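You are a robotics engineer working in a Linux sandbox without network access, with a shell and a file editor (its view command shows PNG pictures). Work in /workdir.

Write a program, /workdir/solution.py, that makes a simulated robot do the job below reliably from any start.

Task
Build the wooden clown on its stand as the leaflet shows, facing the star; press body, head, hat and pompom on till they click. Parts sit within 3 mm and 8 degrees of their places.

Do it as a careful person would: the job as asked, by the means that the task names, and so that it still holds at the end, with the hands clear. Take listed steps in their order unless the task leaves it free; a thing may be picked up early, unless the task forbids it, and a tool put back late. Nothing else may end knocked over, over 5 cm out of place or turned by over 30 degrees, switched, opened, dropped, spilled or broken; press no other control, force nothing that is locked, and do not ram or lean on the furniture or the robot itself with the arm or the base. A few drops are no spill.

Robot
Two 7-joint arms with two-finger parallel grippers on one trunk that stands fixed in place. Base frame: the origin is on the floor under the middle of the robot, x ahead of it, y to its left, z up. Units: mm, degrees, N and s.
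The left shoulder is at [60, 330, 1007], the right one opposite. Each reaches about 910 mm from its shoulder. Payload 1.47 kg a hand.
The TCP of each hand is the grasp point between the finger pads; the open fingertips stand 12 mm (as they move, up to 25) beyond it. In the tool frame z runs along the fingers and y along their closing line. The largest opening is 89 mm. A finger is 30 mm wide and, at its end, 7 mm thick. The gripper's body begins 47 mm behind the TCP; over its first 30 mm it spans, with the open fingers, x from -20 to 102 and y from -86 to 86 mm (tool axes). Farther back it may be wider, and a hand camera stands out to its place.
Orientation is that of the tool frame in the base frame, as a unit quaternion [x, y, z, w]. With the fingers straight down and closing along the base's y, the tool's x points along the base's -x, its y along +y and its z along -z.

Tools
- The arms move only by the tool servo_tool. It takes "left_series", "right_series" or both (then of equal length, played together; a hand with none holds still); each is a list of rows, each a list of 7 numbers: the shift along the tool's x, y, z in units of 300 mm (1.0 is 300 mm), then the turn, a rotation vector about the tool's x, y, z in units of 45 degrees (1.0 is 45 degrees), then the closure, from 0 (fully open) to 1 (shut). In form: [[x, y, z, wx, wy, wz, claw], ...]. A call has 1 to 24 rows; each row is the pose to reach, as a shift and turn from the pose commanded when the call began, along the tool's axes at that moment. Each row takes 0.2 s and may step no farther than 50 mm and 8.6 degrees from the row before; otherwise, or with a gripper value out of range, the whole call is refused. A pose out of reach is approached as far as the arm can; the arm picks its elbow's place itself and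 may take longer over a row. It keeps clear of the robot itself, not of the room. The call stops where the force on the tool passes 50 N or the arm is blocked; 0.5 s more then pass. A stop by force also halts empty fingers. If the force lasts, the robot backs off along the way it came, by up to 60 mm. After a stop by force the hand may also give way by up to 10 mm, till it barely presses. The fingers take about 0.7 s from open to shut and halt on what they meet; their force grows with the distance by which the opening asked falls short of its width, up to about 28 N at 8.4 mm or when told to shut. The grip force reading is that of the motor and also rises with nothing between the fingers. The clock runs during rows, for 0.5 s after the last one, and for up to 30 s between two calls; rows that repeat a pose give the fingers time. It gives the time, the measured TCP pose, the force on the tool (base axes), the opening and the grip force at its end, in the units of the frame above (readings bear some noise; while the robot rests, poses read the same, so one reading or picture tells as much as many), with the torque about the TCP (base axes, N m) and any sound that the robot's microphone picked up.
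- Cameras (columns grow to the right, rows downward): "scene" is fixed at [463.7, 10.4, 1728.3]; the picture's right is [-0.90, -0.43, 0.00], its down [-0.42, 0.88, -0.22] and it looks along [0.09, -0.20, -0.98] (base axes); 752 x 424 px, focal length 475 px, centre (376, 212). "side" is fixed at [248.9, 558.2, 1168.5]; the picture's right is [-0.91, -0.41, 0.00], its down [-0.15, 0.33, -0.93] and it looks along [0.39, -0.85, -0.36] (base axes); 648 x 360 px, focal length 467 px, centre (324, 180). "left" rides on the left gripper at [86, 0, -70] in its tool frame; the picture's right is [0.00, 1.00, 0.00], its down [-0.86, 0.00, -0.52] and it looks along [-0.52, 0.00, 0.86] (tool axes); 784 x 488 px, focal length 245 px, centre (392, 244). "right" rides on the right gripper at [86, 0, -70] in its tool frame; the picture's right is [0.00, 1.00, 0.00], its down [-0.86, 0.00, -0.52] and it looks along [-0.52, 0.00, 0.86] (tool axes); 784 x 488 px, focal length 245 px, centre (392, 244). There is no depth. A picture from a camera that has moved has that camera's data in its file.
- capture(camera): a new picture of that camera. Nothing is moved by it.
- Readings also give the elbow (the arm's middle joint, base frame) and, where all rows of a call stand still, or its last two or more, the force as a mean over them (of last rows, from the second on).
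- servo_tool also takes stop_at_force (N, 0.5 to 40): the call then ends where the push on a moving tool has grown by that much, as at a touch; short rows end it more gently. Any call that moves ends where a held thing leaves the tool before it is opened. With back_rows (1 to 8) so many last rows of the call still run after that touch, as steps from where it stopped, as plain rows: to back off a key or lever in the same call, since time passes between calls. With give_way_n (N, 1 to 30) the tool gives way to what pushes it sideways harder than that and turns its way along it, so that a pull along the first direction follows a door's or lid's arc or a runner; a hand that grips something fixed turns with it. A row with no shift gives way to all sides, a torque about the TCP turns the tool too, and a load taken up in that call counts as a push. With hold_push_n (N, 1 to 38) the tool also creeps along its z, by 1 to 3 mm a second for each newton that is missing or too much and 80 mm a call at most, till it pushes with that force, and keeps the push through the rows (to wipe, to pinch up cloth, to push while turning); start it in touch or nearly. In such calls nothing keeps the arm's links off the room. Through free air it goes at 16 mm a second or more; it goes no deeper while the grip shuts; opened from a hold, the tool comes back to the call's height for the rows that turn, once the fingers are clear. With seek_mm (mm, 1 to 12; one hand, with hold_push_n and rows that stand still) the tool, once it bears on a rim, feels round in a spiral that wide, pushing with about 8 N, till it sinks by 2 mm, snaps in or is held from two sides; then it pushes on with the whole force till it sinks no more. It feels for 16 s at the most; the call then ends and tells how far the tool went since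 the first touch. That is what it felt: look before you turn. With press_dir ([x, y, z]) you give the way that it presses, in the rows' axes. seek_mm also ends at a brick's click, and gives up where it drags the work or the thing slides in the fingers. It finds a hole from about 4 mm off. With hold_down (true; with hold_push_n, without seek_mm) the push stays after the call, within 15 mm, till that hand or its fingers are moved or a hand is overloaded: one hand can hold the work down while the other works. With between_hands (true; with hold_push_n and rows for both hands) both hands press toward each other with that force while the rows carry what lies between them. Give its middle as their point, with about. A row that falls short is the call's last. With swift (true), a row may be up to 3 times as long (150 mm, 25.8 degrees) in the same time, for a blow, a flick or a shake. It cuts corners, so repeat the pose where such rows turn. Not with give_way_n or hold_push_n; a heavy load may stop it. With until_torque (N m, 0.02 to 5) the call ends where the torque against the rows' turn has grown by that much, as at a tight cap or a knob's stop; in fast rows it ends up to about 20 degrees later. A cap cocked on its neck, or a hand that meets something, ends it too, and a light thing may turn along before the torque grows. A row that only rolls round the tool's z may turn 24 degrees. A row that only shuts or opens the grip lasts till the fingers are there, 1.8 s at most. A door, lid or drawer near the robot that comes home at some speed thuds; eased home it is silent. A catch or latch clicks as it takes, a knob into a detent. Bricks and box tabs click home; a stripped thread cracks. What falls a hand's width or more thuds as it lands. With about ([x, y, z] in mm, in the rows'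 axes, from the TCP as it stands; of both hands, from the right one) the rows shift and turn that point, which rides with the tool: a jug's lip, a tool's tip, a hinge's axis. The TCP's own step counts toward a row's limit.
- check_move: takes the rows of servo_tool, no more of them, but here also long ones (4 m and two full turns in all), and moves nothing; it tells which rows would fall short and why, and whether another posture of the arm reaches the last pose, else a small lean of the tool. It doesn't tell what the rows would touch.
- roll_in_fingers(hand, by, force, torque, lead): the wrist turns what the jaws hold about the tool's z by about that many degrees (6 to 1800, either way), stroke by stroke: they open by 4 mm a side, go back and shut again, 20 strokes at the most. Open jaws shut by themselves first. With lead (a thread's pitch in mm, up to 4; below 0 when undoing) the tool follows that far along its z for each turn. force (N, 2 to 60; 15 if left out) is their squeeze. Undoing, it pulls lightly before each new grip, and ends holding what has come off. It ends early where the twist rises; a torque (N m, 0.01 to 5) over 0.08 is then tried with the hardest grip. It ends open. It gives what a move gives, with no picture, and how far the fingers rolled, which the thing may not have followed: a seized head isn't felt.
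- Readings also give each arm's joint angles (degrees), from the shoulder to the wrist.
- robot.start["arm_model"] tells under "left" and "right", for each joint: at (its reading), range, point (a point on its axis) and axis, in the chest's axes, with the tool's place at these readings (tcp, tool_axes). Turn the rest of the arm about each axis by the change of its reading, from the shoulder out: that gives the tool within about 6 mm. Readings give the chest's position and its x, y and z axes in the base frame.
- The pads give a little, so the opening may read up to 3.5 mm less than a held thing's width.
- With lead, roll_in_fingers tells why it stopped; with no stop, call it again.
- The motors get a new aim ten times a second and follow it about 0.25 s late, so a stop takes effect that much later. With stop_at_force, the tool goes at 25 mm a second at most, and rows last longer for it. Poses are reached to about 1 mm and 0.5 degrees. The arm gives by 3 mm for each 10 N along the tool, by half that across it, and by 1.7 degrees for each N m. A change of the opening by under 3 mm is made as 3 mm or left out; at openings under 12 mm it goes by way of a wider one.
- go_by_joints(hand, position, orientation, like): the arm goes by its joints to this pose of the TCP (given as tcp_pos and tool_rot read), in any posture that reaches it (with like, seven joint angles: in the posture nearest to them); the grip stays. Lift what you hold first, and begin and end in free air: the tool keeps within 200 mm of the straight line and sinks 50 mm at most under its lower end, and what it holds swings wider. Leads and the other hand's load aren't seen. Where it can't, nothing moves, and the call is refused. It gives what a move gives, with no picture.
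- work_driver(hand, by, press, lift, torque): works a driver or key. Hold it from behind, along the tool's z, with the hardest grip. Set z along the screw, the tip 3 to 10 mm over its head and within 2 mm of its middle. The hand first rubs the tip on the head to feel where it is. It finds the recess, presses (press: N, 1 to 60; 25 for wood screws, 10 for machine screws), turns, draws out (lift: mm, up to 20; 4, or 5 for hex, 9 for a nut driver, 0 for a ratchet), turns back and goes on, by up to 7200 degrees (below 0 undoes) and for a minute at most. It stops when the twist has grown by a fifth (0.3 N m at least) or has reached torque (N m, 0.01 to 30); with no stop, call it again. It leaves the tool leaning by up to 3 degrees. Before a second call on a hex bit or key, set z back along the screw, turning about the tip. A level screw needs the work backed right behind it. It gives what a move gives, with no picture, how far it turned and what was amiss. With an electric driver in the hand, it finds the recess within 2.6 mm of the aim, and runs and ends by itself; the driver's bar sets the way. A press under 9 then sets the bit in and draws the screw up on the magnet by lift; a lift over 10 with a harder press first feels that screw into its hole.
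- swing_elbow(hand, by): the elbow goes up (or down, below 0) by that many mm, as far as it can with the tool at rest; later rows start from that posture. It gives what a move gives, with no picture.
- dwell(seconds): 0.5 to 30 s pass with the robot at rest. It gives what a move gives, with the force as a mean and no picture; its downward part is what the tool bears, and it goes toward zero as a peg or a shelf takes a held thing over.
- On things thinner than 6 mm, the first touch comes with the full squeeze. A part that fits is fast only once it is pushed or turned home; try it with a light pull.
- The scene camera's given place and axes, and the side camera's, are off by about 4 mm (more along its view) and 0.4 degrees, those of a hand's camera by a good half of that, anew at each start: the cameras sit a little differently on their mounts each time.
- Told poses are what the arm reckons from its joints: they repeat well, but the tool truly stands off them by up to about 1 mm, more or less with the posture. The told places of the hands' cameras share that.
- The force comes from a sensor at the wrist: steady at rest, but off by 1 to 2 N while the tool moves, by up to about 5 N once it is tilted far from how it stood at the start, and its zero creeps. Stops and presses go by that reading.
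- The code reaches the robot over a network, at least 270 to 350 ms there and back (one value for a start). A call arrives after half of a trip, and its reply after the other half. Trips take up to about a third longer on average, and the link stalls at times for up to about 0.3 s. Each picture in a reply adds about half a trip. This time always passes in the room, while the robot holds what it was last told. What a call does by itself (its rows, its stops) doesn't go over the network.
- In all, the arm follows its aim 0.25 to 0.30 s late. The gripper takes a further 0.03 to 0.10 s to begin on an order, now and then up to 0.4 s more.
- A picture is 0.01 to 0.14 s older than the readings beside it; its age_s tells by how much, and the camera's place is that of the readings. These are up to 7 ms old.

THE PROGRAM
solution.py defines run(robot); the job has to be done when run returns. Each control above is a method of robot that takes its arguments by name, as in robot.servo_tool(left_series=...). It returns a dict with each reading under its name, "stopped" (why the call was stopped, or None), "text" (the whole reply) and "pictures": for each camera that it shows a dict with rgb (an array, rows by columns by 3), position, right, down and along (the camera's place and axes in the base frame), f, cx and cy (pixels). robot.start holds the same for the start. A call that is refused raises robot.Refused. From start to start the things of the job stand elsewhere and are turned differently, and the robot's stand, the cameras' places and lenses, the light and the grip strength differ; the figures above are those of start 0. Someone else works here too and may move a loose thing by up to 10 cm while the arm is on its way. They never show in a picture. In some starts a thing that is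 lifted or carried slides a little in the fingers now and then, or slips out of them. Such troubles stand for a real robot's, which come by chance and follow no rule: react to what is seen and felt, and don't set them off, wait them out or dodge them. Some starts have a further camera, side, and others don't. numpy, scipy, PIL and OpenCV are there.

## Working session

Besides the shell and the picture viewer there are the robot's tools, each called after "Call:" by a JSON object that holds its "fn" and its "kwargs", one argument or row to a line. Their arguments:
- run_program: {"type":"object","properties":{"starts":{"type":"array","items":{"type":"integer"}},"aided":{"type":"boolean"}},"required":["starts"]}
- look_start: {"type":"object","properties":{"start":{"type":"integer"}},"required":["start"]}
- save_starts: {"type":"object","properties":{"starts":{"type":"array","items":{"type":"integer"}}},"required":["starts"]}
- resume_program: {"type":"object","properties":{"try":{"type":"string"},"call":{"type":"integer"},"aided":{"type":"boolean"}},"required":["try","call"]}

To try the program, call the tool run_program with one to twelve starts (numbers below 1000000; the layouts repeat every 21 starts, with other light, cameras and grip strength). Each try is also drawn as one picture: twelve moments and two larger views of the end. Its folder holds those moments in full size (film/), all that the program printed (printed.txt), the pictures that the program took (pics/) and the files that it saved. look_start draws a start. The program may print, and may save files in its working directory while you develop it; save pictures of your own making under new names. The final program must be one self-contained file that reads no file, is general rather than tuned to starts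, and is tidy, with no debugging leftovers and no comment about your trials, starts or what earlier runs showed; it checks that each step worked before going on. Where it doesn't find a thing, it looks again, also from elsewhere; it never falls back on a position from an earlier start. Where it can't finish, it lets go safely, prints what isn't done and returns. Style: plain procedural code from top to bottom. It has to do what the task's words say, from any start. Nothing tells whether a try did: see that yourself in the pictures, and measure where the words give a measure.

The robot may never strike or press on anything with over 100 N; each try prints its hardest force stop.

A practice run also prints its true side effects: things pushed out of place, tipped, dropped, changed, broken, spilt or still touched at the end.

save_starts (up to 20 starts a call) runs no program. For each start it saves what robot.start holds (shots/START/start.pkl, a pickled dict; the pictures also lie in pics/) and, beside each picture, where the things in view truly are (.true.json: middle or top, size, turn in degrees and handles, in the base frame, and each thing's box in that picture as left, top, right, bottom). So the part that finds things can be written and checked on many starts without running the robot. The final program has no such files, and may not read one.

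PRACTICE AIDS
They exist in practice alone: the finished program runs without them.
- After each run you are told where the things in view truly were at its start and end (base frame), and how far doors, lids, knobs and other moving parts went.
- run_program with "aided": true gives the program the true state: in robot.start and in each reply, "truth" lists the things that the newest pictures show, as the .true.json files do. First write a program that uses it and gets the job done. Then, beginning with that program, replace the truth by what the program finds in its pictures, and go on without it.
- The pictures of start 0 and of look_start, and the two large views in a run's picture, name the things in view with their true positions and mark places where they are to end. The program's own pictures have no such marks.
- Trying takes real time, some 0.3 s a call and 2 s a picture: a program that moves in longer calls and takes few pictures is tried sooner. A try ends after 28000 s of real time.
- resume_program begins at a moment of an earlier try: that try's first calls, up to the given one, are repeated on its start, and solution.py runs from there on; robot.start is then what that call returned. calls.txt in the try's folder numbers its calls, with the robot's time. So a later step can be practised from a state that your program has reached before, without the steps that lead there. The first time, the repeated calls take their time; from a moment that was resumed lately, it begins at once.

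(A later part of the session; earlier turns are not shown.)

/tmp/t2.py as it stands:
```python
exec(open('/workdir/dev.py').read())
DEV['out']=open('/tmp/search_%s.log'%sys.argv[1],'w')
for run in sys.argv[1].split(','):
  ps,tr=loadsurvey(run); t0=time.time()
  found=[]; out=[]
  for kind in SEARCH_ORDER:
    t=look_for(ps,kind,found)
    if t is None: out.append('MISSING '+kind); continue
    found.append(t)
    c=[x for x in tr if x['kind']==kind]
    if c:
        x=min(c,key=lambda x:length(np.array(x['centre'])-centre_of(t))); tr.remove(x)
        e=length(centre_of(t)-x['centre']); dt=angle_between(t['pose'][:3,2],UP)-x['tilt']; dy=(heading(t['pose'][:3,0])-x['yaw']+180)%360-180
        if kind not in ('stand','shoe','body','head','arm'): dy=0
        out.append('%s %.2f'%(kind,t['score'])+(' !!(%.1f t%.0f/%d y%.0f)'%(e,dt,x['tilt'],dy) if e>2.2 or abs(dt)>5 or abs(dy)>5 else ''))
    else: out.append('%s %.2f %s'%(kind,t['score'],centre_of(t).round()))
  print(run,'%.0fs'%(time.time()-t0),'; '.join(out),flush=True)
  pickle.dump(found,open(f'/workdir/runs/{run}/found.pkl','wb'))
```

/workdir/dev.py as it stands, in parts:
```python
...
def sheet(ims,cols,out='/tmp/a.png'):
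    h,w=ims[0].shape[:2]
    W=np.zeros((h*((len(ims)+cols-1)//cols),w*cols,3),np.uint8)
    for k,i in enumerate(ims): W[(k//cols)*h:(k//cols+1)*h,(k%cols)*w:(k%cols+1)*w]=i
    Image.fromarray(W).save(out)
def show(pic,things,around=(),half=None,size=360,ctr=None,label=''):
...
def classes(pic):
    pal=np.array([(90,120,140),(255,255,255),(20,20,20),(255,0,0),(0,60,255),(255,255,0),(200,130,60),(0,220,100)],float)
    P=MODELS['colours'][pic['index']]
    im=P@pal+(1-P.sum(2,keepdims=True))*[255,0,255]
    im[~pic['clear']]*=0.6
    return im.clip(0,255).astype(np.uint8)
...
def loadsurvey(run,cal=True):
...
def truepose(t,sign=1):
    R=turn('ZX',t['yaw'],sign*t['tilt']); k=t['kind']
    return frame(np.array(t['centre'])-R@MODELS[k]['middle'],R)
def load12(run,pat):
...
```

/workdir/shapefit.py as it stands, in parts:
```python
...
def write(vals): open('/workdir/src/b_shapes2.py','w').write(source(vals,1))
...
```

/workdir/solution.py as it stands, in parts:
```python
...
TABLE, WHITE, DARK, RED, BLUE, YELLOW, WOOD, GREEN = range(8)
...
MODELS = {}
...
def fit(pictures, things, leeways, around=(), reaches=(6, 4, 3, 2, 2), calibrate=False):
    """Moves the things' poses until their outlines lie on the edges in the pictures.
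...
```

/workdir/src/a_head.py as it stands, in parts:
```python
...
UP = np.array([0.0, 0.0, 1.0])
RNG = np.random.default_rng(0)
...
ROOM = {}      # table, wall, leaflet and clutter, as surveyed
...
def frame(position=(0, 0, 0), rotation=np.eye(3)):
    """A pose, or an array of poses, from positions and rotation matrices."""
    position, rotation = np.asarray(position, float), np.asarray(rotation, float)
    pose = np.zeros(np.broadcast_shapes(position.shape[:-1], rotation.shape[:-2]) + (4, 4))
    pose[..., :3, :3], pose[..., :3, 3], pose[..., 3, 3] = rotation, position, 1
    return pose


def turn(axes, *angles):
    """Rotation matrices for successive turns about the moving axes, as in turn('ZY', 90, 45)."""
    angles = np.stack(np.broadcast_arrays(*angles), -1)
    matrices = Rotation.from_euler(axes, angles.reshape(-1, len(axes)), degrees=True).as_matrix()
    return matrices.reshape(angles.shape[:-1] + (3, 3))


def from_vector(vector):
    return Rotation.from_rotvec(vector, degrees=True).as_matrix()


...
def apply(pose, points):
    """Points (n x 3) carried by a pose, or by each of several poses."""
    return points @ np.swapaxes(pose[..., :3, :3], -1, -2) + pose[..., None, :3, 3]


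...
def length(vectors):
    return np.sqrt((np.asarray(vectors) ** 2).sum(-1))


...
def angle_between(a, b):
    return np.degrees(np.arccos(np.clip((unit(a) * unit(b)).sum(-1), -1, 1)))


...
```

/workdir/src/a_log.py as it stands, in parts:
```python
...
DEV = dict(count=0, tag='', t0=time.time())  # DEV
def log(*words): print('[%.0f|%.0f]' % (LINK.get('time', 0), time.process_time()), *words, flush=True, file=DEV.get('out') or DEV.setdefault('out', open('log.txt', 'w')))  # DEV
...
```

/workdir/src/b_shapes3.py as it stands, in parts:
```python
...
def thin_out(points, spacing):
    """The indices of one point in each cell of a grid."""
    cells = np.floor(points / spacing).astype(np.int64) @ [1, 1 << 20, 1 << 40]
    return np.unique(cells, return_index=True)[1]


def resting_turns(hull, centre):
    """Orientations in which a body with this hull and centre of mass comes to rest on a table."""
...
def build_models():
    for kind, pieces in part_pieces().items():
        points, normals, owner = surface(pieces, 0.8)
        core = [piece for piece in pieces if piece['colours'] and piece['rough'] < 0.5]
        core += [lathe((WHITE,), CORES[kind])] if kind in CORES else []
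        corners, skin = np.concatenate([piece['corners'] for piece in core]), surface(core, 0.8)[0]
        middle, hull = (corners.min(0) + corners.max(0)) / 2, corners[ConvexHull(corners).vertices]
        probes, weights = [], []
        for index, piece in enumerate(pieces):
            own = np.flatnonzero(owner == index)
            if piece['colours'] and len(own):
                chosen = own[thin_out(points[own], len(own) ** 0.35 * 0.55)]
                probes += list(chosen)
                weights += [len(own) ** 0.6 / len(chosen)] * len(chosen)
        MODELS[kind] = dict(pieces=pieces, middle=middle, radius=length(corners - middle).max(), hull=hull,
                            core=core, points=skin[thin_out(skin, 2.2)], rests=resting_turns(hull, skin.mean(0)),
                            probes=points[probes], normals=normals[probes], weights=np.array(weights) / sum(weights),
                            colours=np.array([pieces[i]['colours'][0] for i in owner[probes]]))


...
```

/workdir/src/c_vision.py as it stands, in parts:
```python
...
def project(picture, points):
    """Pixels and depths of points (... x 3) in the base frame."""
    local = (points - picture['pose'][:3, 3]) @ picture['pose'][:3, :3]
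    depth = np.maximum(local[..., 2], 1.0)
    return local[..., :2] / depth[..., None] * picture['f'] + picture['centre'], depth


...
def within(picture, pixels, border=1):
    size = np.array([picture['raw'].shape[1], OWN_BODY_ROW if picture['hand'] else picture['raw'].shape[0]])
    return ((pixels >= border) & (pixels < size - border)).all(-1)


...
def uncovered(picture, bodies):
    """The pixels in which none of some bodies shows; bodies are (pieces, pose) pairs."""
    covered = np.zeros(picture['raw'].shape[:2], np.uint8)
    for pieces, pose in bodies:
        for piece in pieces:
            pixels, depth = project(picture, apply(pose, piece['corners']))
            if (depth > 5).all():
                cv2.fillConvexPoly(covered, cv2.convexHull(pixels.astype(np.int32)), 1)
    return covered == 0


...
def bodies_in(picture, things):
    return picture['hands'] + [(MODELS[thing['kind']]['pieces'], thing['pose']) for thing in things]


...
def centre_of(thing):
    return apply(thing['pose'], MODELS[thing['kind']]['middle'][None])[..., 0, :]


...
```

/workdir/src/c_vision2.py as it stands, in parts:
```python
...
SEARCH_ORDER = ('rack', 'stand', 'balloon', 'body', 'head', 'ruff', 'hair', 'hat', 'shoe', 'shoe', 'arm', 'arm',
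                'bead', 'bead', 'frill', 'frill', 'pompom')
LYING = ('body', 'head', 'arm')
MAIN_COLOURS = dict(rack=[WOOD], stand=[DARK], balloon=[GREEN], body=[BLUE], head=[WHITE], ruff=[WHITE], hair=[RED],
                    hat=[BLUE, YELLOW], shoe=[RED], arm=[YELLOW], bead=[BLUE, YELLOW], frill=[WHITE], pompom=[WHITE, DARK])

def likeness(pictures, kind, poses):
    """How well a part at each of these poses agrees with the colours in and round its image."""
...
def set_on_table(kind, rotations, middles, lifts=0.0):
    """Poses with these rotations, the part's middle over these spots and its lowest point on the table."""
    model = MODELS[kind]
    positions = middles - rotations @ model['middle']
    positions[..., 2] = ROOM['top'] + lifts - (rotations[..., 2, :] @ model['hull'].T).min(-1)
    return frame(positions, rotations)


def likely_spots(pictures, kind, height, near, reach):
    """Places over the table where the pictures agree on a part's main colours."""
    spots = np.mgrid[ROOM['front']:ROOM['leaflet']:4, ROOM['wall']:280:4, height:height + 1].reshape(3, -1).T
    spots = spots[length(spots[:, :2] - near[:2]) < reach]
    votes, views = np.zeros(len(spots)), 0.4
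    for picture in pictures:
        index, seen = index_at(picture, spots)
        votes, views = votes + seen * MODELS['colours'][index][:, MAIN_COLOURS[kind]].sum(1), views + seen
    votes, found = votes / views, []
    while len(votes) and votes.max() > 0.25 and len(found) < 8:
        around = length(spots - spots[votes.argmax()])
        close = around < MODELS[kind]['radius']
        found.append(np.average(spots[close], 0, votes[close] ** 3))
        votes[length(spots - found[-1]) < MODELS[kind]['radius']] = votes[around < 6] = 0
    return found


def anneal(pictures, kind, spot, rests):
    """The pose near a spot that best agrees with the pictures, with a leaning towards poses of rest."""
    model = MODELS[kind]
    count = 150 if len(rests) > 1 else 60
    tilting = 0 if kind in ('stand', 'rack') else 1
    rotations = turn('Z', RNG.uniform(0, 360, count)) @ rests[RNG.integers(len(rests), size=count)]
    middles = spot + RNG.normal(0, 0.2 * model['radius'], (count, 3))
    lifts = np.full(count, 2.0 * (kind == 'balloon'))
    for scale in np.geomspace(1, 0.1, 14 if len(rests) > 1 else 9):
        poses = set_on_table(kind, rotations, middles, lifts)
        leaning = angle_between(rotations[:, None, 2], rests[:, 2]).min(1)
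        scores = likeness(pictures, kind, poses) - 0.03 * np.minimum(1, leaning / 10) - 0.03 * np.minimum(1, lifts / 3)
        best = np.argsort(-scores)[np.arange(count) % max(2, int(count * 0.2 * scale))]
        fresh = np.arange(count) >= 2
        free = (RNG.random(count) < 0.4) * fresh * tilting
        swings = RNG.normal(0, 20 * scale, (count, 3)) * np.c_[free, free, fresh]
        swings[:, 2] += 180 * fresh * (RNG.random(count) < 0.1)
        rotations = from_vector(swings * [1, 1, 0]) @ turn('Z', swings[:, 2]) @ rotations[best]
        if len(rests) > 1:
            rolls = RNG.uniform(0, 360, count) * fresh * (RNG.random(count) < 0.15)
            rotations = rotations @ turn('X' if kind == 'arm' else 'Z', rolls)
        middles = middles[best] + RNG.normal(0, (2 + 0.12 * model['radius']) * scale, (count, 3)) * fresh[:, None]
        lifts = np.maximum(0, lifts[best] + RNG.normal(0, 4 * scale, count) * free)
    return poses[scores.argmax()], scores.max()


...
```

View /tmp/a.png

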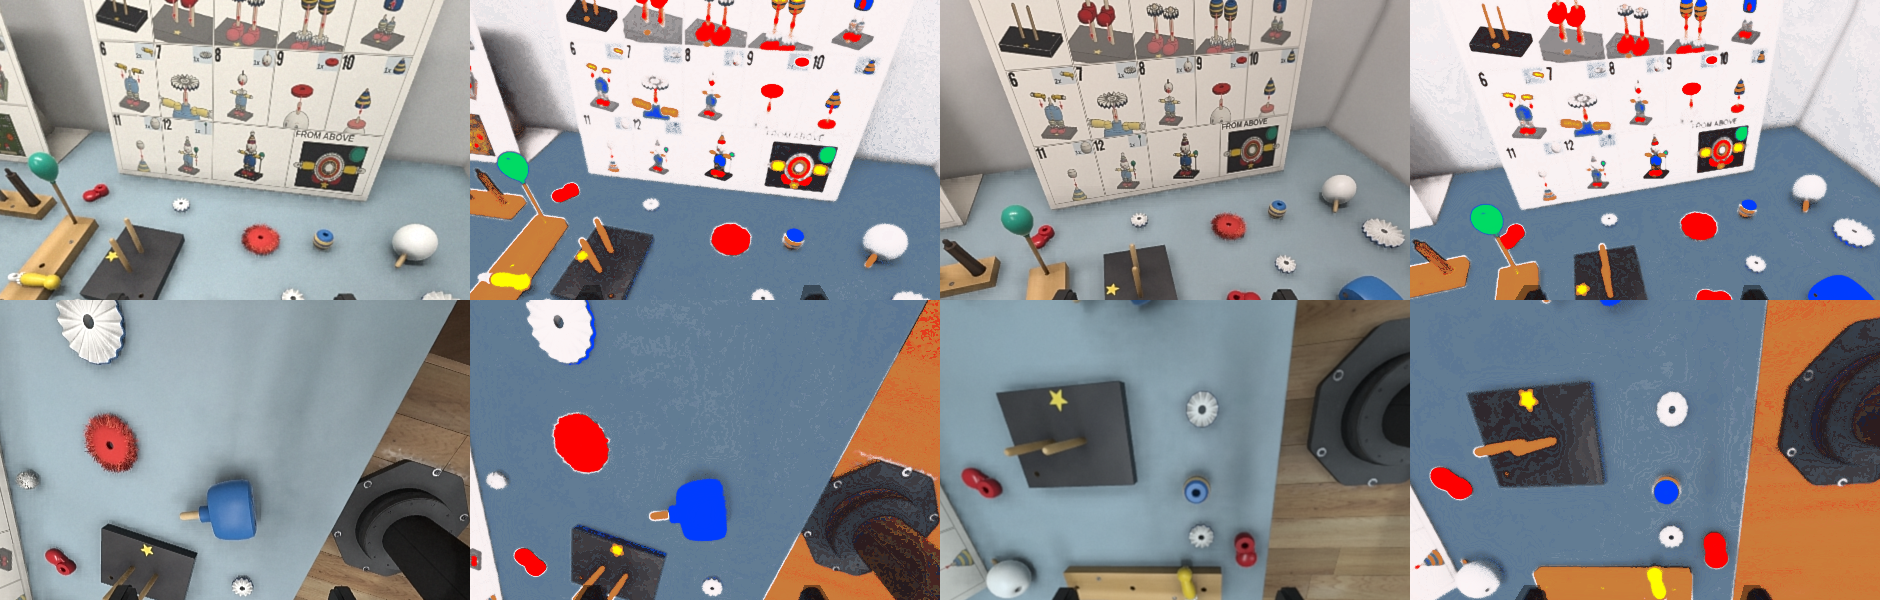

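```bash
cd /workdir; python3 - <<'EOF'
s=open('src/c_vision2.py').read()
a=s.index('def anneal')
s=s[:a]+'''def anneal(pictures, kind, spot, rests, leaning):
    """The pose near a spot that best agrees with the pictures: one of rest, unless the part may be leaning."""
    model = MODELS[kind]
    count = 150 if len(rests) > 1 else 80
    rotations = turn('Z', RNG.uniform(0, 360, count)) @ rests[RNG.integers(len(rests), size=count)]
    middles = spot + RNG.normal(0, 0.2 * model['radius'], (count, 3))
    lifts = np.full(count, 2.0 * (kind == 'balloon'))
    for scale in np.geomspace(1, 0.1, 12 if len(rests) > 1 else 8):
        poses = set_on_table(kind, rotations, middles, lifts)
        scores = likeness(pictures, kind, poses)
        best = np.argsort(-scores)[np.arange(count) % max(2, int(count * 0.2 * scale))]
        fresh = np.arange(count) >= 2
        free = (RNG.random(count) < 0.4) * fresh * leaning
        swings = RNG.normal(0, 20 * scale, (count, 3)) * np.c_[free, free, fresh]
        swings[:, 2] += 180 * fresh * (RNG.random(count) < 0.1)
        rotations = from_vector(swings * [1, 1, 0]) @ turn('Z', swings[:, 2]) @ rotations[best]
        middles = middles[best] + RNG.normal(0, (2 + 0.12 * model['radius']) * scale, (count, 3)) * fresh[:, None]
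        lifts = np.maximum(0, lifts[best] + RNG.normal(0, 4 * scale, count) * free)
    return poses[scores.argmax()], scores.max()


def refine(pictures, thing, around, reaches=(6, 4, 3, 2, 2), anchor=None):
    """Fits a loose thing to the pictures and scores it; one that stands on the table is kept straight."""
    pose = thing['pose']
    standing = abs(pose[2, 2]) > 0.9999 and apply(pose, MODELS[thing['kind']]['hull'])[:, 2].min() < ROOM['top'] + 1
    leeway = ((5, 5, 0.2), (0.05, 0.05, 15)) if standing else ((5, 5, 2), (10, 10, 15))
    fit(pictures, [thing], [(np.eye(3), *leeway)], around, reaches, anchor)
    thing['score'] = likeness(pictures, thing['kind'], thing['pose'][None])[0] + thing['support']
    return thing


def respun(kind, pose, rests):
    """Poses about the same centre that differ mostly in where a part's small features are."""
    angles = np.arange(0, 360, 8.0)
    rotations = [pose[:3, :3] @ turn(axis, angles) @ turn('Y', flip) for axis in 'XZ' for flip in (0, 180)]
    rotations.append(turn('Z', RNG.uniform(0, 360, 500)) @ rests[RNG.integers(len(rests), size=500)])
    rotations, centre = np.concatenate(rotations), MODELS[kind]['middle']
    return frame(apply(pose, centre[None])[0] - rotations @ centre, rotations)


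def look_for(pictures, kind, around, near=np.zeros(3), reach=np.inf, tumbled=False):
    """The best find of a kind of part among things already known, or None."""
    model = MODELS[kind]
    views = [dict(picture, clear=uncovered(picture, bodies_in(picture, around))) for picture in pictures]
    rests = model['rests'] if tumbled or kind in LYING else np.eye(3)[None]
    main = model['probes'][np.isin(model['colours'], MAIN_COLOURS[kind])]
    height = np.percentile(apply(set_on_table(kind, rests, np.zeros(3)), main)[..., 2], 60)
    candidates, finds = [], []
    for spot in likely_spots(views, kind, height, near, reach):
        close = sorted((view for view in views if within(view, project(view, spot)[0], 15)),
                       key=lambda view: project(view, spot)[1])[:7]
        if close:
            candidates.append((*anneal(close, kind, spot, rests, tumbled or kind in ('arm', 'balloon')), close))
    candidates.sort(key=lambda candidate: -candidate[1])
    for pose, score, close in candidates[:4]:
        if score < max(0.15, candidates[0][1] - 0.3):
            break
        finds.append(refine(close, dict(kind=kind, pose=pose), around))
        for _ in range(2 if len(rests) > 1 and finds[-1]['support'] > 0.3 else 0):
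            poses = respun(kind, finds[-1]['pose'], rests)
            finds.append(refine(close, dict(kind=kind, pose=poses[likeness(close, kind, poses).argmax()]), around))
    for thing in finds: log('  candidate', kind, centre_of(thing), 'tilt %.0f score %.2f support %.2f' % (angle_between(thing['pose'][:3, 2], UP), thing['score'], thing['support']))  # DEV
    return max(finds, key=lambda thing: thing['score'], default=None)
'''
s=s.replace("""    while len(votes) and votes.max() > 0.25 and len(found) < 8:
        around = length(spots - spots[votes.argmax()])
        close = around < MODELS[kind]['radius']
        found.append(np.average(spots[close], 0, votes[close] ** 3))
        votes[length(spots - found[-1]) < MODELS[kind]['radius']] = votes[around < 6] = 0
""","""    while len(votes) and votes.max() > 0.25 and len(found) < 8:
        around = length(spots - spots[votes.argmax()])
        close = around < MODELS[kind]['radius']
        found.append(np.average(spots[close], 0, votes[close] ** 3))
        votes[(length(spots - found[-1]) < 0.8 * MODELS[kind]['radius']) | (around < 6)] = 0
""")
s=s.replace("views = np.zeros(len(spots)), 0.4","views = np.zeros(len(spots)), 0.7")
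open('src/c_vision2.py','w').write(s)
s=open('src/b_shapes3.py').read()
s=s.replace("middle, hull = (corners.min(0) + corners.max(0)) / 2, corners[ConvexHull(corners).vertices]","middle, hull = skin.mean(0), corners[ConvexHull(corners).vertices]")
s=s.replace("resting_turns(hull, skin.mean(0))","resting_turns(hull, middle)")
s=s.replace("if piece['colours'] and len(own):","if len(own):")
s=s.replace("np.array([pieces[i]['colours'][0] for i in owner[probes]]))","np.array([(*pieces[i]['colours'], DARK)[0] for i in owner[probes]]))\n        MODELS[kind]['box'] = (corners.min(0) + corners.max(0)) / 2  # DEV")
open('src/b_shapes3.py','w').write(s)
s=open('dev.py').read()
s=s.replace("R@MODELS[k]['middle']","R@MODELS[k]['box']")
s+="def boxc(t): return apply(t['pose'],MODELS[t['kind']]['box'][None])[0]\n"
open('dev.py','w').write(s)
EOF
sed -i 's/centre_of(t)/boxc(t)/g' /tmp/t2.py; python3 - <<'EOF'
exec(open('/workdir/dev.py').read())
ps,tr=loadsurvey('008_start7')
print(MODELS['rack']['probes'].shape,MODELS['rack']['colours'], likely_spots(ps,'rack',756.,np.zeros(3),np.inf), likeness(ps,'rack',frame((640,67,740))[None]))
print(angle_between(MODELS['head']['rests'][:,2],UP).round()[:40], MODELS['head']['middle'])
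EOF
```

```text
(20, 3) [6 6 6 6 6 6 6 6 6 6 6 6 6 6 6 6 6 6 6 6] [array([643.25,  68.51, 756.  ]), array([748.09,  38.17, 756.  ]), array([745.6 , 206.41, 756.  ]), array([529.12,  61.84, 756.  ]), array([631.98, -65.05, 756.  ]), array([497.03, -72.54, 756.  ]), array([497.72, 228.58, 756.  ]), array([ 498.41, -303.65,  756.  ])] [0.]
[123. 123. 112. 123. 112. 112. 123. 123. 100. 123. 123. 123. 123. 123. 123. 123. 123. 123. 123. 112. 123. 112. 123. 123. 123. 123. 123.  50. 123. 123. 123. 123.   0. 123. 123. 123. 123. 123. 123. 123.] [ 0.01 -0.3  21.33]
```

```bash
cd /workdir; python3 - <<'EOF'
s=open('src/b_shapes3.py').read()
s=s.replace("""            own = np.flatnonzero(owner == index)
""","""            own = np.random.default_rng(0).permutation(np.flatnonzero(owner == index))
""")
s=s.replace("thin_out(points[own], len(own) ** 0.35 * 0.55)","thin_out(points[own] / (len(own) ** 0.33 * 0.8) + 0.5 * normals[own], 1)")
open('src/b_shapes3.py','w').write(s)
EOF
export OMP_NUM_THREADS=1 OPENBLAS_NUM_THREADS=1; python3 -c "
exec(open('/workdir/dev.py').read()); print({k:len(MODELS[k]['probes']) for k in SEARCH_ORDER})";  python3 shapefit.py head,arm | grep -v cand;  grep -A2 "head=" src/b_shapes2.py; python3 /tmp/t2.py 007_start2,007_start13,008_start7,009_start0 & python3 /tmp/t2.py 008_start8,008_start10,008_start11,008_start14; wait
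```

```text
{'rack': 52, 'stand': 188, 'balloon': 92, 'body': 248, 'head': 107, 'ruff': 70, 'hair': 66, 'hat': 196, 'shoe': 120, 'arm': 218, 'bead': 204, 'frill': 56, 'pompom': 46}
head [0.87, 0.76] weak: []
arm [0.8, 0.86, 0.78, 0.84] weak: [(1.3, 0.0)]
        head=[lathe((WHITE,), [(12.3, 0), (16.1, 3), (19.9, 7.5), (22.4, 13), (23.3, 18), (23.3, 22), (22.5, 26),
                               (20.5, 31), (16.9, 36), (11.8, 39.9)]),
              ball((RED,), 4.4, (0, -24.4, 16.8), weight=2.0), peg(2.9, 39.9, 58.7), hole(4.5, (0, 0, 0))],
008_start8 31s rack 1.94 [635. 120. 748.]; stand 1.55; balloon 1.89; body 1.72; head 1.68; ruff 1.70; hair 1.86; hat 1.13; shoe 1.81; shoe 1.52 !!(0.9 t0/0 y-179); arm 1.75; arm 1.69; bead 1.31; bead 1.27; frill 1.36; frill 1.31; pompom 1.55
007_start2 33s rack 1.85 [644.  70. 748.]; stand 1.54; balloon 1.91; body 1.68; head 1.69; ruff 1.71; hair 1.95; hat 1.17; shoe 1.76; shoe 1.73; arm 1.70; arm 1.68; bead 1.18; bead 1.02; frill 1.40; frill 1.23; pompom 1.72
007_start13 30s rack 1.87 [635. 119. 748.]; stand 1.43; balloon 1.92; body 1.74; head 1.67 !!(0.9 t-1/116 y-7); ruff 1.65; hair 1.95; hat 1.17; shoe 1.79; shoe 1.69 !!(0.9 t0/0 y-180); arm 1.62; arm 1.60 !!(1.6 t17/7 y0); bead 1.19; bead 1.20; frill 1.34; frill 1.31; pompom 1.71
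008_start10 33s rack 1.83 [636. 119. 748.]; stand 1.53; balloon 1.89; body 1.57 !!(2.2 t0/90 y-0); head 0.66 !!(692.7 t-50/116 y61); ruff 1.60; hair 1.92; hat 0.69 !!(282.6 t0/0 y0); shoe 1.63 !!(1.1 t0/0 y-179); shoe 1.79; arm 1.69; arm 1.65 !!(3.3 t35/15 y0); bead 1.19; bead 1.16; frill 1.39; frill 1.35; pompom 1.67
008_start11 31s rack 1.93 [634. 120. 748.]; stand 1.46; balloon 1.86; body 1.66; head 1.67; ruff 1.71; hair 1.91; hat 1.19; shoe 1.63 !!(1.8 t0/0 y-179); shoe 1.78; arm 1.63; arm 1.61 !!(2.3 t-1/162 y-0); bead 1.22; bead 1.14; frill 1.36; frill 1.20; pompom 1.80
008_start7 33s rack 1.92 [636.  70. 748.]; stand 1.44; balloon 1.86; body 1.61; head 1.72 !!(3.5 t0/116 y29); ruff 1.68; hair 1.90; hat 1.18; shoe 1.75; shoe 1.48 !!(1.5 t0/0 y178); arm 1.65; arm 1.65; bead 1.14; bead 1.16; frill 1.40; frill 1.36; pompom 1.73
008_start14 27s rack 1.87 [636. 119. 748.]; stand 1.42; balloon 1.87; body 1.60; head 1.53 !!(2.6 t0/116 y11); ruff 1.73; hair 1.95; hat 1.10; shoe 1.77; shoe 1.75; arm 1.62 !!(3.3 t-2/162 y0); arm 1.18 !!(2.4 t71/0 y4); bead 1.12; bead 1.12; frill 1.30; frill 1.20; pompom 1.62
009_start0 31s rack 1.85 [644.  20. 748.]; stand 1.45; balloon 1.96; body 1.63; head 1.70; ruff 1.60; hair 1.91; hat 1.02; shoe 1.77; shoe 1.58 !!(0.9 t0/0 y-179); arm 1.64; arm 1.58 !!(2.1 t-10/64 y2); bead 1.18; bead 1.15; frill 1.45; frill 1.35; pompom 1.80
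```

```bash
cd /workdir; grep -n "head\|hat" /tmp/search_008_start8*.log | sed -n 9,22p | cut -c1-110; python3 - <<'EOF'
exec(open('/workdir/dev.py').read())
ps,tr=loadsurvey('008_start10'); print(ROOM)
ims=[]
for k in ('head','hat'):
    t=[x for x in tr if x['kind']==k][0]; print(t['centre']); th=dict(kind=k,pose=truepose(t))
    P=sorted([p for p in ps if within(p,project(p,centre_of(th))[0],5)],key=lambda p:project(p,centre_of(th))[1])[:6]
    print(likely_spots(ps,k,765.,np.zeros(3),np.inf))
    for p in P: ims+=[show(p,[th],size=158,half=45),show(dict(p,rgb=classes(p)/[1.05,1.15,1.2]),[],ctr=centre_of(th),size=158,half=45)]
    ims+=[ims[0]*0]*(-len(ims)%12)
sheet(ims,12)
EOF
```

```text
29:[0|18]   candidate hat [ 749.41 -294.96  749.8 ] tilt 0 score 1.12 support 0.75
30:[0|18]   candidate hat [576.11 -16.69 749.81] tilt 0 score 0.58 support 0.19
31:[0|18]   candidate hat [576.16 -16.69 749.8 ] tilt 0 score 0.58 support 0.19
80:[0|45]   candidate head [868.84 105.38 762.14] tilt 109 score -0.68 support 0.32
81:[0|45]   candidate head [870.43 104.81 761.9 ] tilt 108 score -0.69 support 0.31
82:[0|45]   candidate head [870.93 103.84 760.89] tilt 107 score -0.68 support 0.32
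83:[0|45]   candidate head [ 867.03 -158.94  763.09] tilt 55 score -0.77 support 0.23
84:[0|45]   candidate head [864.43 280.99 764.17] tilt 66 score 0.66 support 0.28
85:[0|45]   candidate head [868.97  44.74 764.1 ] tilt 54 score -0.80 support 0.20
94:[0|49]   candidate hat [806.28 -31.33 749.82] tilt 0 score 0.69 support 0.41
95:[0|49]   candidate hat [ 808.52 -166.75  749.9 ] tilt 0 score 0.60 support 0.24
96:[0|49]   candidate hat [635.8  141.55 749.82] tilt 0 score 0.45 support 0.14
97:[0|49]   candidate hat [795.42  -9.47 749.82] tilt 0 score 0.45 support 0.38
148:[0|79]   candidate head [ 781.81 -328.11  761.  ] tilt 117 score 1.63 support 0.94
{'top': 740.0, 'front': np.float64(496.0), 'wall': np.float64(-486.0), 'leaflet': np.float64(850.0), 'clutter': array([], shape=(0, 3), dtype=float64)}
[531.0, -317.0, 756.0]
[array([ 718.  , -353.67,  765.  ]), array([844.48, -86.82, 765.  ]), array([ 844.83, -151.07,  765.  ]), array([844.62,  88.73, 765.  ]), array([844.81,  29.01, 765.  ]), array([845.1 , -41.48, 765.  ]), array([660.3 , 135.03, 765.  ]), array([846.13, 258.94, 765.  ])]
[643.0, -262.0, 756.0]
[array([787.74,  -6.71, 765.  ]), array([798.04, -36.09, 765.  ]), array([818.73, -18.69, 765.  ]), array([810.07,   4.71, 765.  ]), array([818.86, -40.1 , 765.  ]), array([ 803.08, -165.53,  765.  ]), array([641.75, 143.51, 765.  ]), array([523.61, -66.31, 765.  ])]
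```

View /tmp/a.png

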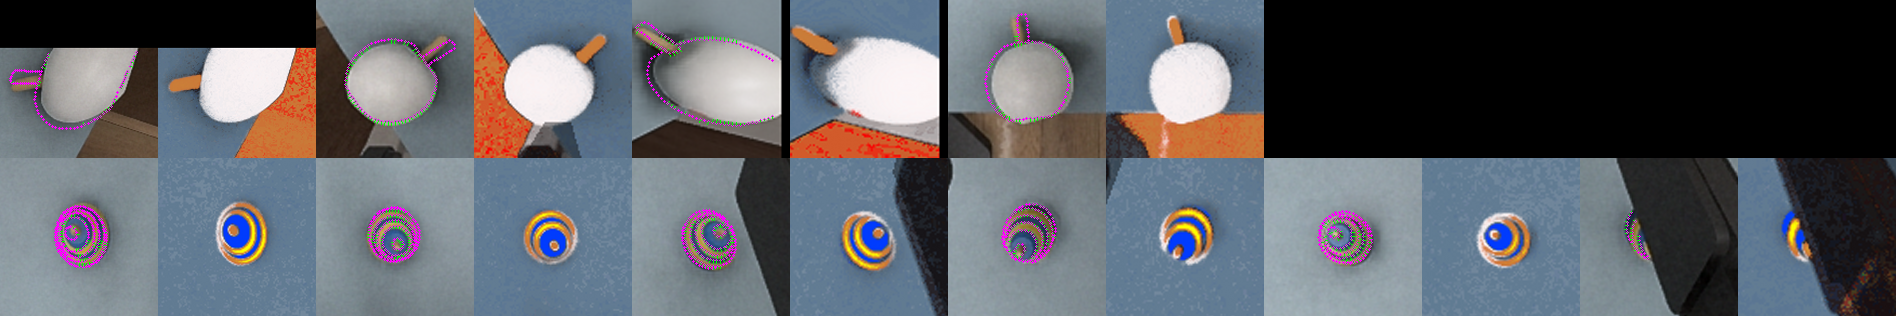

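```bash
cd /workdir; python3 - <<'EOF'
s=open('src/c_vision2.py').read()
s=s.replace("len(found) < 8:","len(found) < 40:").replace("votes.max() > 0.25","votes.max() > 0.2")
s=s.replace("ROOM['front']:ROOM['leaflet']:4","ROOM['front']:ROOM['leaflet'] - 8:4")
a=s.index('    candidates, finds = [], []')
s=s[:a]+'''    seeds, finds = [], []
    for spot in likely_spots(views, kind, height, near, reach):
        close = sorted((view for view in views if within(view, project(view, spot)[0], 15)),
                       key=lambda view: project(view, spot)[1])[:7]
        if close:
            seeds.append((likeness(close, kind, set_on_table(kind, *scatter(kind, spot, rests, 30))).max(), spot, close))
    seeds.sort(key=lambda seed: -seed[0])
    leaning = tumbled or kind in ('arm', 'balloon')
    candidates = [(*anneal(close, kind, spot, rests, leaning), close) for _, spot, close in seeds[:5]]
    candidates.sort(key=lambda candidate: -candidate[1])
    for pose, score, close in candidates[:4]:
        if score < max(0.15, candidates[0][1] - 0.3):
            break
        thing = refine(close, dict(kind=kind, pose=pose), around)
        finds.append(best_spin(close, thing, around, rests) if thing['support'] > 0.3 else thing)
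    for thing in finds: log('  candidate', kind, centre_of(thing), 'tilt %.0f score %.2f support %.2f' % (angle_between(thing['pose'][:3, 2], UP), thing['score'], thing['support']))  # DEV
    return max(finds, key=lambda thing: thing['score'], default=None)
'''
a=s.index('def respun'); b=s.index('def look_for')
s=s[:a]+'''def best_spin(pictures, thing, around, rests):
    """Tries turns about a thing's middle that mainly move its small features, and keeps the best fit."""
    kind, angles = thing['kind'], np.arange(0, 360, 8.0)
    for _ in range(2 if len(rests) > 1 else int(kind in ('stand', 'shoe'))):
        axes = thing['pose'][:3, :3]
        spins = [turn('Z', [180]) @ axes]
        if len(rests) > 1:
            spins += [axes @ turn(axis, angles) @ turn('Y', flip) for axis in 'XZ' for flip in (0, 180)]
            spins += [scatter(kind, 0, rests, 500)[0]]
        spins = np.concatenate(spins)
        spins = spins[angle_between(spins[:, :, 1], axes[:, 1]) > 15]
        poses = frame(centre_of(thing) - spins @ MODELS[kind]['middle'], spins)
        rival = refine(pictures, dict(kind=kind, pose=poses[likeness(pictures, kind, poses).argmax()]), around)
        if rival['score'] < thing['score']:
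            break
        thing = rival
    return thing


'''+s[b:]
s=s.replace('''def anneal(''','''def scatter(kind, spot, rests, count):
    """Rotations and middles of a part resting anyhow near a spot."""
    return (turn('Z', RNG.uniform(0, 360, count)) @ rests[RNG.integers(len(rests), size=count)],
            spot + RNG.normal(0, 0.15 * MODELS[kind]['radius'], (count, 3)))


def anneal(''')
s=s.replace("""    rotations = turn('Z', RNG.uniform(0, 360, count)) @ rests[RNG.integers(len(rests), size=count)]
    middles = spot + RNG.normal(0, 0.2 * model['radius'], (count, 3))
""","""    rotations, middles = scatter(kind, spot, rests, count)
""")
s=s.replace("hat=[BLUE, YELLOW]","hat=[BLUE, YELLOW, WOOD]").replace("bead=[BLUE, YELLOW]","bead=[BLUE, YELLOW, WOOD]")
open('src/c_vision2.py','w').write(s)
s=open('src/c_vision.py').read()
s=s.replace("    return covered == 0\n","    return cv2.dilate(covered, np.ones((3, 3))) == 0\n")
open('src/c_vision.py','w').write(s)
EOF
export OMP_NUM_THREADS=1 OPENBLAS_NUM_THREADS=1; python3 /tmp/t2.py 007_start2,007_start13,008_start7,009_start0 & python3 /tmp/t2.py 008_start8,008_start10,008_start11,008_start14; wait
```

```text
008_start8 25s rack 1.94 [635. 120. 748.]; stand 1.52; balloon 1.90; body 1.71; head 1.69; ruff 1.71; hair 1.85; hat 1.28; shoe 1.81; shoe 1.72; arm 1.75; arm 1.21 !!(15.6 t4/67 y-176); bead 1.36; bead 1.36; frill 1.31; frill 1.32; pompom 1.57
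007_start2 28s rack 1.90 [635.  70. 748.]; stand 1.54; balloon 1.92; body 1.68; head 1.70; ruff 1.70; hair 1.94; hat 1.34; shoe 1.73; shoe 1.76; arm 1.70; arm 1.55 !!(8.5 t-122/126 y1); bead 1.28; bead 1.11; frill 1.37; frill 0.96 !!(378.4 t0/0 y0); pompom 1.72
008_start10 25s rack 1.79 [645. 119. 748.]; stand 1.51; balloon 1.90; body 1.58; head 1.63 !!(5.1 t-0/116 y162); ruff 1.63; hair 1.92; hat 1.14; shoe 1.80; shoe 1.73; arm 1.69; arm 1.64 !!(4.5 t55/15 y0); bead 1.28; bead 1.20; frill 1.37; frill 1.35; pompom 1.68
007_start13 27s rack 1.87 [635. 120. 748.]; stand 1.42; balloon 1.91; body 1.74; head 1.67 !!(0.9 t-1/116 y-7); ruff 1.63; hair 1.94; hat 1.29; shoe 1.79; shoe 1.76; arm 1.62; arm 1.61 !!(1.6 t17/7 y0); bead 1.28; bead 1.27; frill 1.35; frill 1.30; pompom 1.72
008_start11 26s rack 1.93 [635. 120. 748.]; stand 1.46; balloon 1.89; body 1.66; head 1.40 !!(15.2 t-4/116 y-177); ruff 1.72; hair 1.92; hat 1.34; shoe 1.78; shoe 1.76; arm 1.62; arm 1.62 !!(2.3 t-0/162 y0); bead 1.30; bead 1.16; frill 1.33; frill 0.83 !!(486.3 t0/0 y0); pompom 1.80
008_start7 24s rack 1.92 [636.  70. 748.]; stand 1.43; balloon 1.87; body 1.61; head 1.72 !!(3.5 t0/116 y29); ruff 1.67; hair 1.88; hat 1.29; shoe 1.75; shoe 1.67; arm 1.65; arm 1.64; bead 1.24; bead 1.23; frill 1.37; frill 1.35; pompom 1.73
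008_start14 26s rack 1.86 [636. 119. 748.]; stand 1.41; balloon 1.87; body 1.60; head 1.53 !!(1.6 t1/116 y-39); ruff 1.70; hair 1.94; hat 1.24; shoe 1.78; shoe 1.76; arm 1.63 !!(3.1 t-1/162 y-0); arm 0.92 !!(18.4 t50/0 y-68); bead 1.22; bead 1.19; frill 1.29; frill 1.19; pompom 1.64
009_start0 28s rack 1.82 [644.  20. 748.]; stand 1.45; balloon 1.92; body 1.63; head 1.72 !!(3.3 t0/116 y36); ruff 1.59; hair 1.90; hat 1.17; shoe 1.77; shoe 1.74; arm 1.64; arm 1.57; bead 1.33; bead 1.20; frill 1.46; frill 1.35; pompom 1.82
```

```bash
cd /workdir; ls; wc -l src/*.py; cat build.py; cat src/a_head.py src/a_log.py
```

```text
ba_dev.py
build.py
calfit.py
crops.py
dev.py
e1.py
e2.py
e3.py
e4.py
e5.py
geo.py
kin.py
lib0.py
lib1.py
mont.py
pics
runs
shapefit.py
shapes.tpl
shapevals.pkl
shots
show_truth.py
solution.py
src
start0
x_collect.py
x_survey.py
   84 src/a_head.py
   16 src/a_log.py
   54 src/b_shapes.py
   40 src/b_shapes2.py
   86 src/b_shapes3.py
  298 src/c_vision.py
  138 src/c_vision2.py
  325 src/d_arms.py
   94 src/e_survey.py
 1135 total
import sys,glob
final='final' in sys.argv
extra=[a for a in sys.argv[1:] if a.endswith('.py')]
parts=[]
for m in sorted(glob.glob('/workdir/src/*.py'))+extra:
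    L=open(m).read().split('\n')
    if final: L=[l for l in L if not l.rstrip().endswith('# DEV')]
    t='\n'.join(L).strip('\n')
    if t: parts.append(t)
open('/workdir/solution.py','w').write('\n\n\n'.join(parts)+'\n')
compile(open('/workdir/solution.py').read(),'solution.py','exec')
print(sum(p.count('\n')+3 for p in parts),'lines')
"""Builds the wooden clown on its stand.

The hand cameras survey the table and calibrate themselves, and a model of every part is fitted
to the pictures.  Each part is then picked up, passed to the other hand or set down again where
the first grip does not suit its place, lined up over its peg while the free hand watches,
lowered by feel, pressed home if it clicks, and checked.

Units are mm, degrees and N.  A pose is a 4 x 4 matrix in the base frame.
"""
import cv2
import numpy as np
from scipy.spatial import ConvexHull
from scipy.spatial.transform import Rotation

HANDS = ('right', 'left')
OTHER = {'right': 'left', 'left': 'right'}
FULL_OPENING = 88.9
UP = np.array([0.0, 0.0, 1.0])
RNG = np.random.default_rng(0)

LINK = {}      # the robot and the time of its last reply
ARMS = {}      # for each hand: its kinematic chain, its readings, its camera and what it holds
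ROOM = {}      # table, wall, leaflet and clutter, as surveyed
THINGS = []    # the stand, the rack and the parts, as last seen


# ---------------------------------------------------------------- poses

def frame(position=(0, 0, 0), rotation=np.eye(3)):
    """A pose, or an array of poses, from positions and rotation matrices."""
    position, rotation = np.asarray(position, float), np.asarray(rotation, float)
    pose = np.zeros(np.broadcast_shapes(position.shape[:-1], rotation.shape[:-2]) + (4, 4))
    pose[..., :3, :3], pose[..., :3, 3], pose[..., 3, 3] = rotation, position, 1
    return pose


def turn(axes, *angles):
    """Rotation matrices for successive turns about the moving axes, as in turn('ZY', 90, 45)."""
    angles = np.stack(np.broadcast_arrays(*angles), -1)
    matrices = Rotation.from_euler(axes, angles.reshape(-1, len(axes)), degrees=True).as_matrix()
    return matrices.reshape(angles.shape[:-1] + (3, 3))


def from_vector(vector):
    return Rotation.from_rotvec(vector, degrees=True).as_matrix()


def to_vector(rotation):
    return Rotation.from_matrix(rotation).as_rotvec(degrees=True)


def invert(pose):
    back = np.swapaxes(pose[..., :3, :3], -1, -2)
    return frame(-(back @ pose[..., :3, 3:])[..., 0], back)


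def apply(pose, points):
    """Points (n x 3) carried by a pose, or by each of several poses."""
    return points @ np.swapaxes(pose[..., :3, :3], -1, -2) + pose[..., None, :3, 3]


def shifted(pose, shift):
    return frame(pose[..., :3, 3] + shift, pose[..., :3, :3])


def length(vectors):
    return np.sqrt((np.asarray(vectors) ** 2).sum(-1))


def unit(vectors):
    return vectors / (length(vectors)[..., None] + 1e-12)


def angle_between(a, b):
    return np.degrees(np.arccos(np.clip((unit(a) * unit(b)).sum(-1), -1, 1)))


def heading(vector):
    return np.degrees(np.arctan2(vector[..., 1], vector[..., 0]))


def aim(azimuth, tilt, roll=0.0):
    """Tool axes with the fingers tilted from straight down towards an azimuth; camera uppermost at no roll."""
    return turn('ZY', azimuth, -np.asarray(tilt)) @ np.diag([1.0, -1.0, -1.0]) @ turn('Z', roll)
import json, time, pickle  # DEV
from PIL import Image  # DEV
np.set_printoptions(precision=1, suppress=True, linewidth=220)  # DEV
DEV = dict(count=0, tag='', t0=time.time())  # DEV
def log(*words): print('[%.0f|%.0f]' % (LINK.get('time', 0), time.process_time()), *words, flush=True, file=DEV.get('out') or DEV.setdefault('out', open('log.txt', 'w')))  # DEV
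def remarks(reply): return ' | '.join(l for l in reply['text'].split('\n') if not l.startswith(('left_', 'right_', 'chest', 'time', 'truth')))[:400]  # DEV
def keep(picture, shot):  # DEV
    DEV['count'] += 1  # DEV
    picture['name'] = name = 'p%03d' % DEV['count']  # DEV
    if LINK.get('mock'): return  # DEV
    Image.fromarray(picture['raw']).save(name + '.png', compress_level=1)  # DEV
    state = dict(hand=picture['hand'], told=picture['told'], pose=picture['pose'], f=picture['f'], centre=picture['centre'], truth=shot.get('truth'), tag=DEV['tag'], time=LINK['time'],  # DEV
                 arms={h: {k: ARMS[h].get(k) for k in ('pose', 'opening', 'joints', 'mount', 'table', 'grip')} for h in HANDS},  # DEV
                 things=[{k: v for k, v in t.items() if k in ('kind', 'pose', 'name', 'placed')} for t in THINGS], top=ROOM['top'])  # DEV
    pickle.dump(state, open(name + '.pkl', 'wb'))  # DEV
    log('picture', name, picture['hand'], DEV['tag'])  # DEV
```

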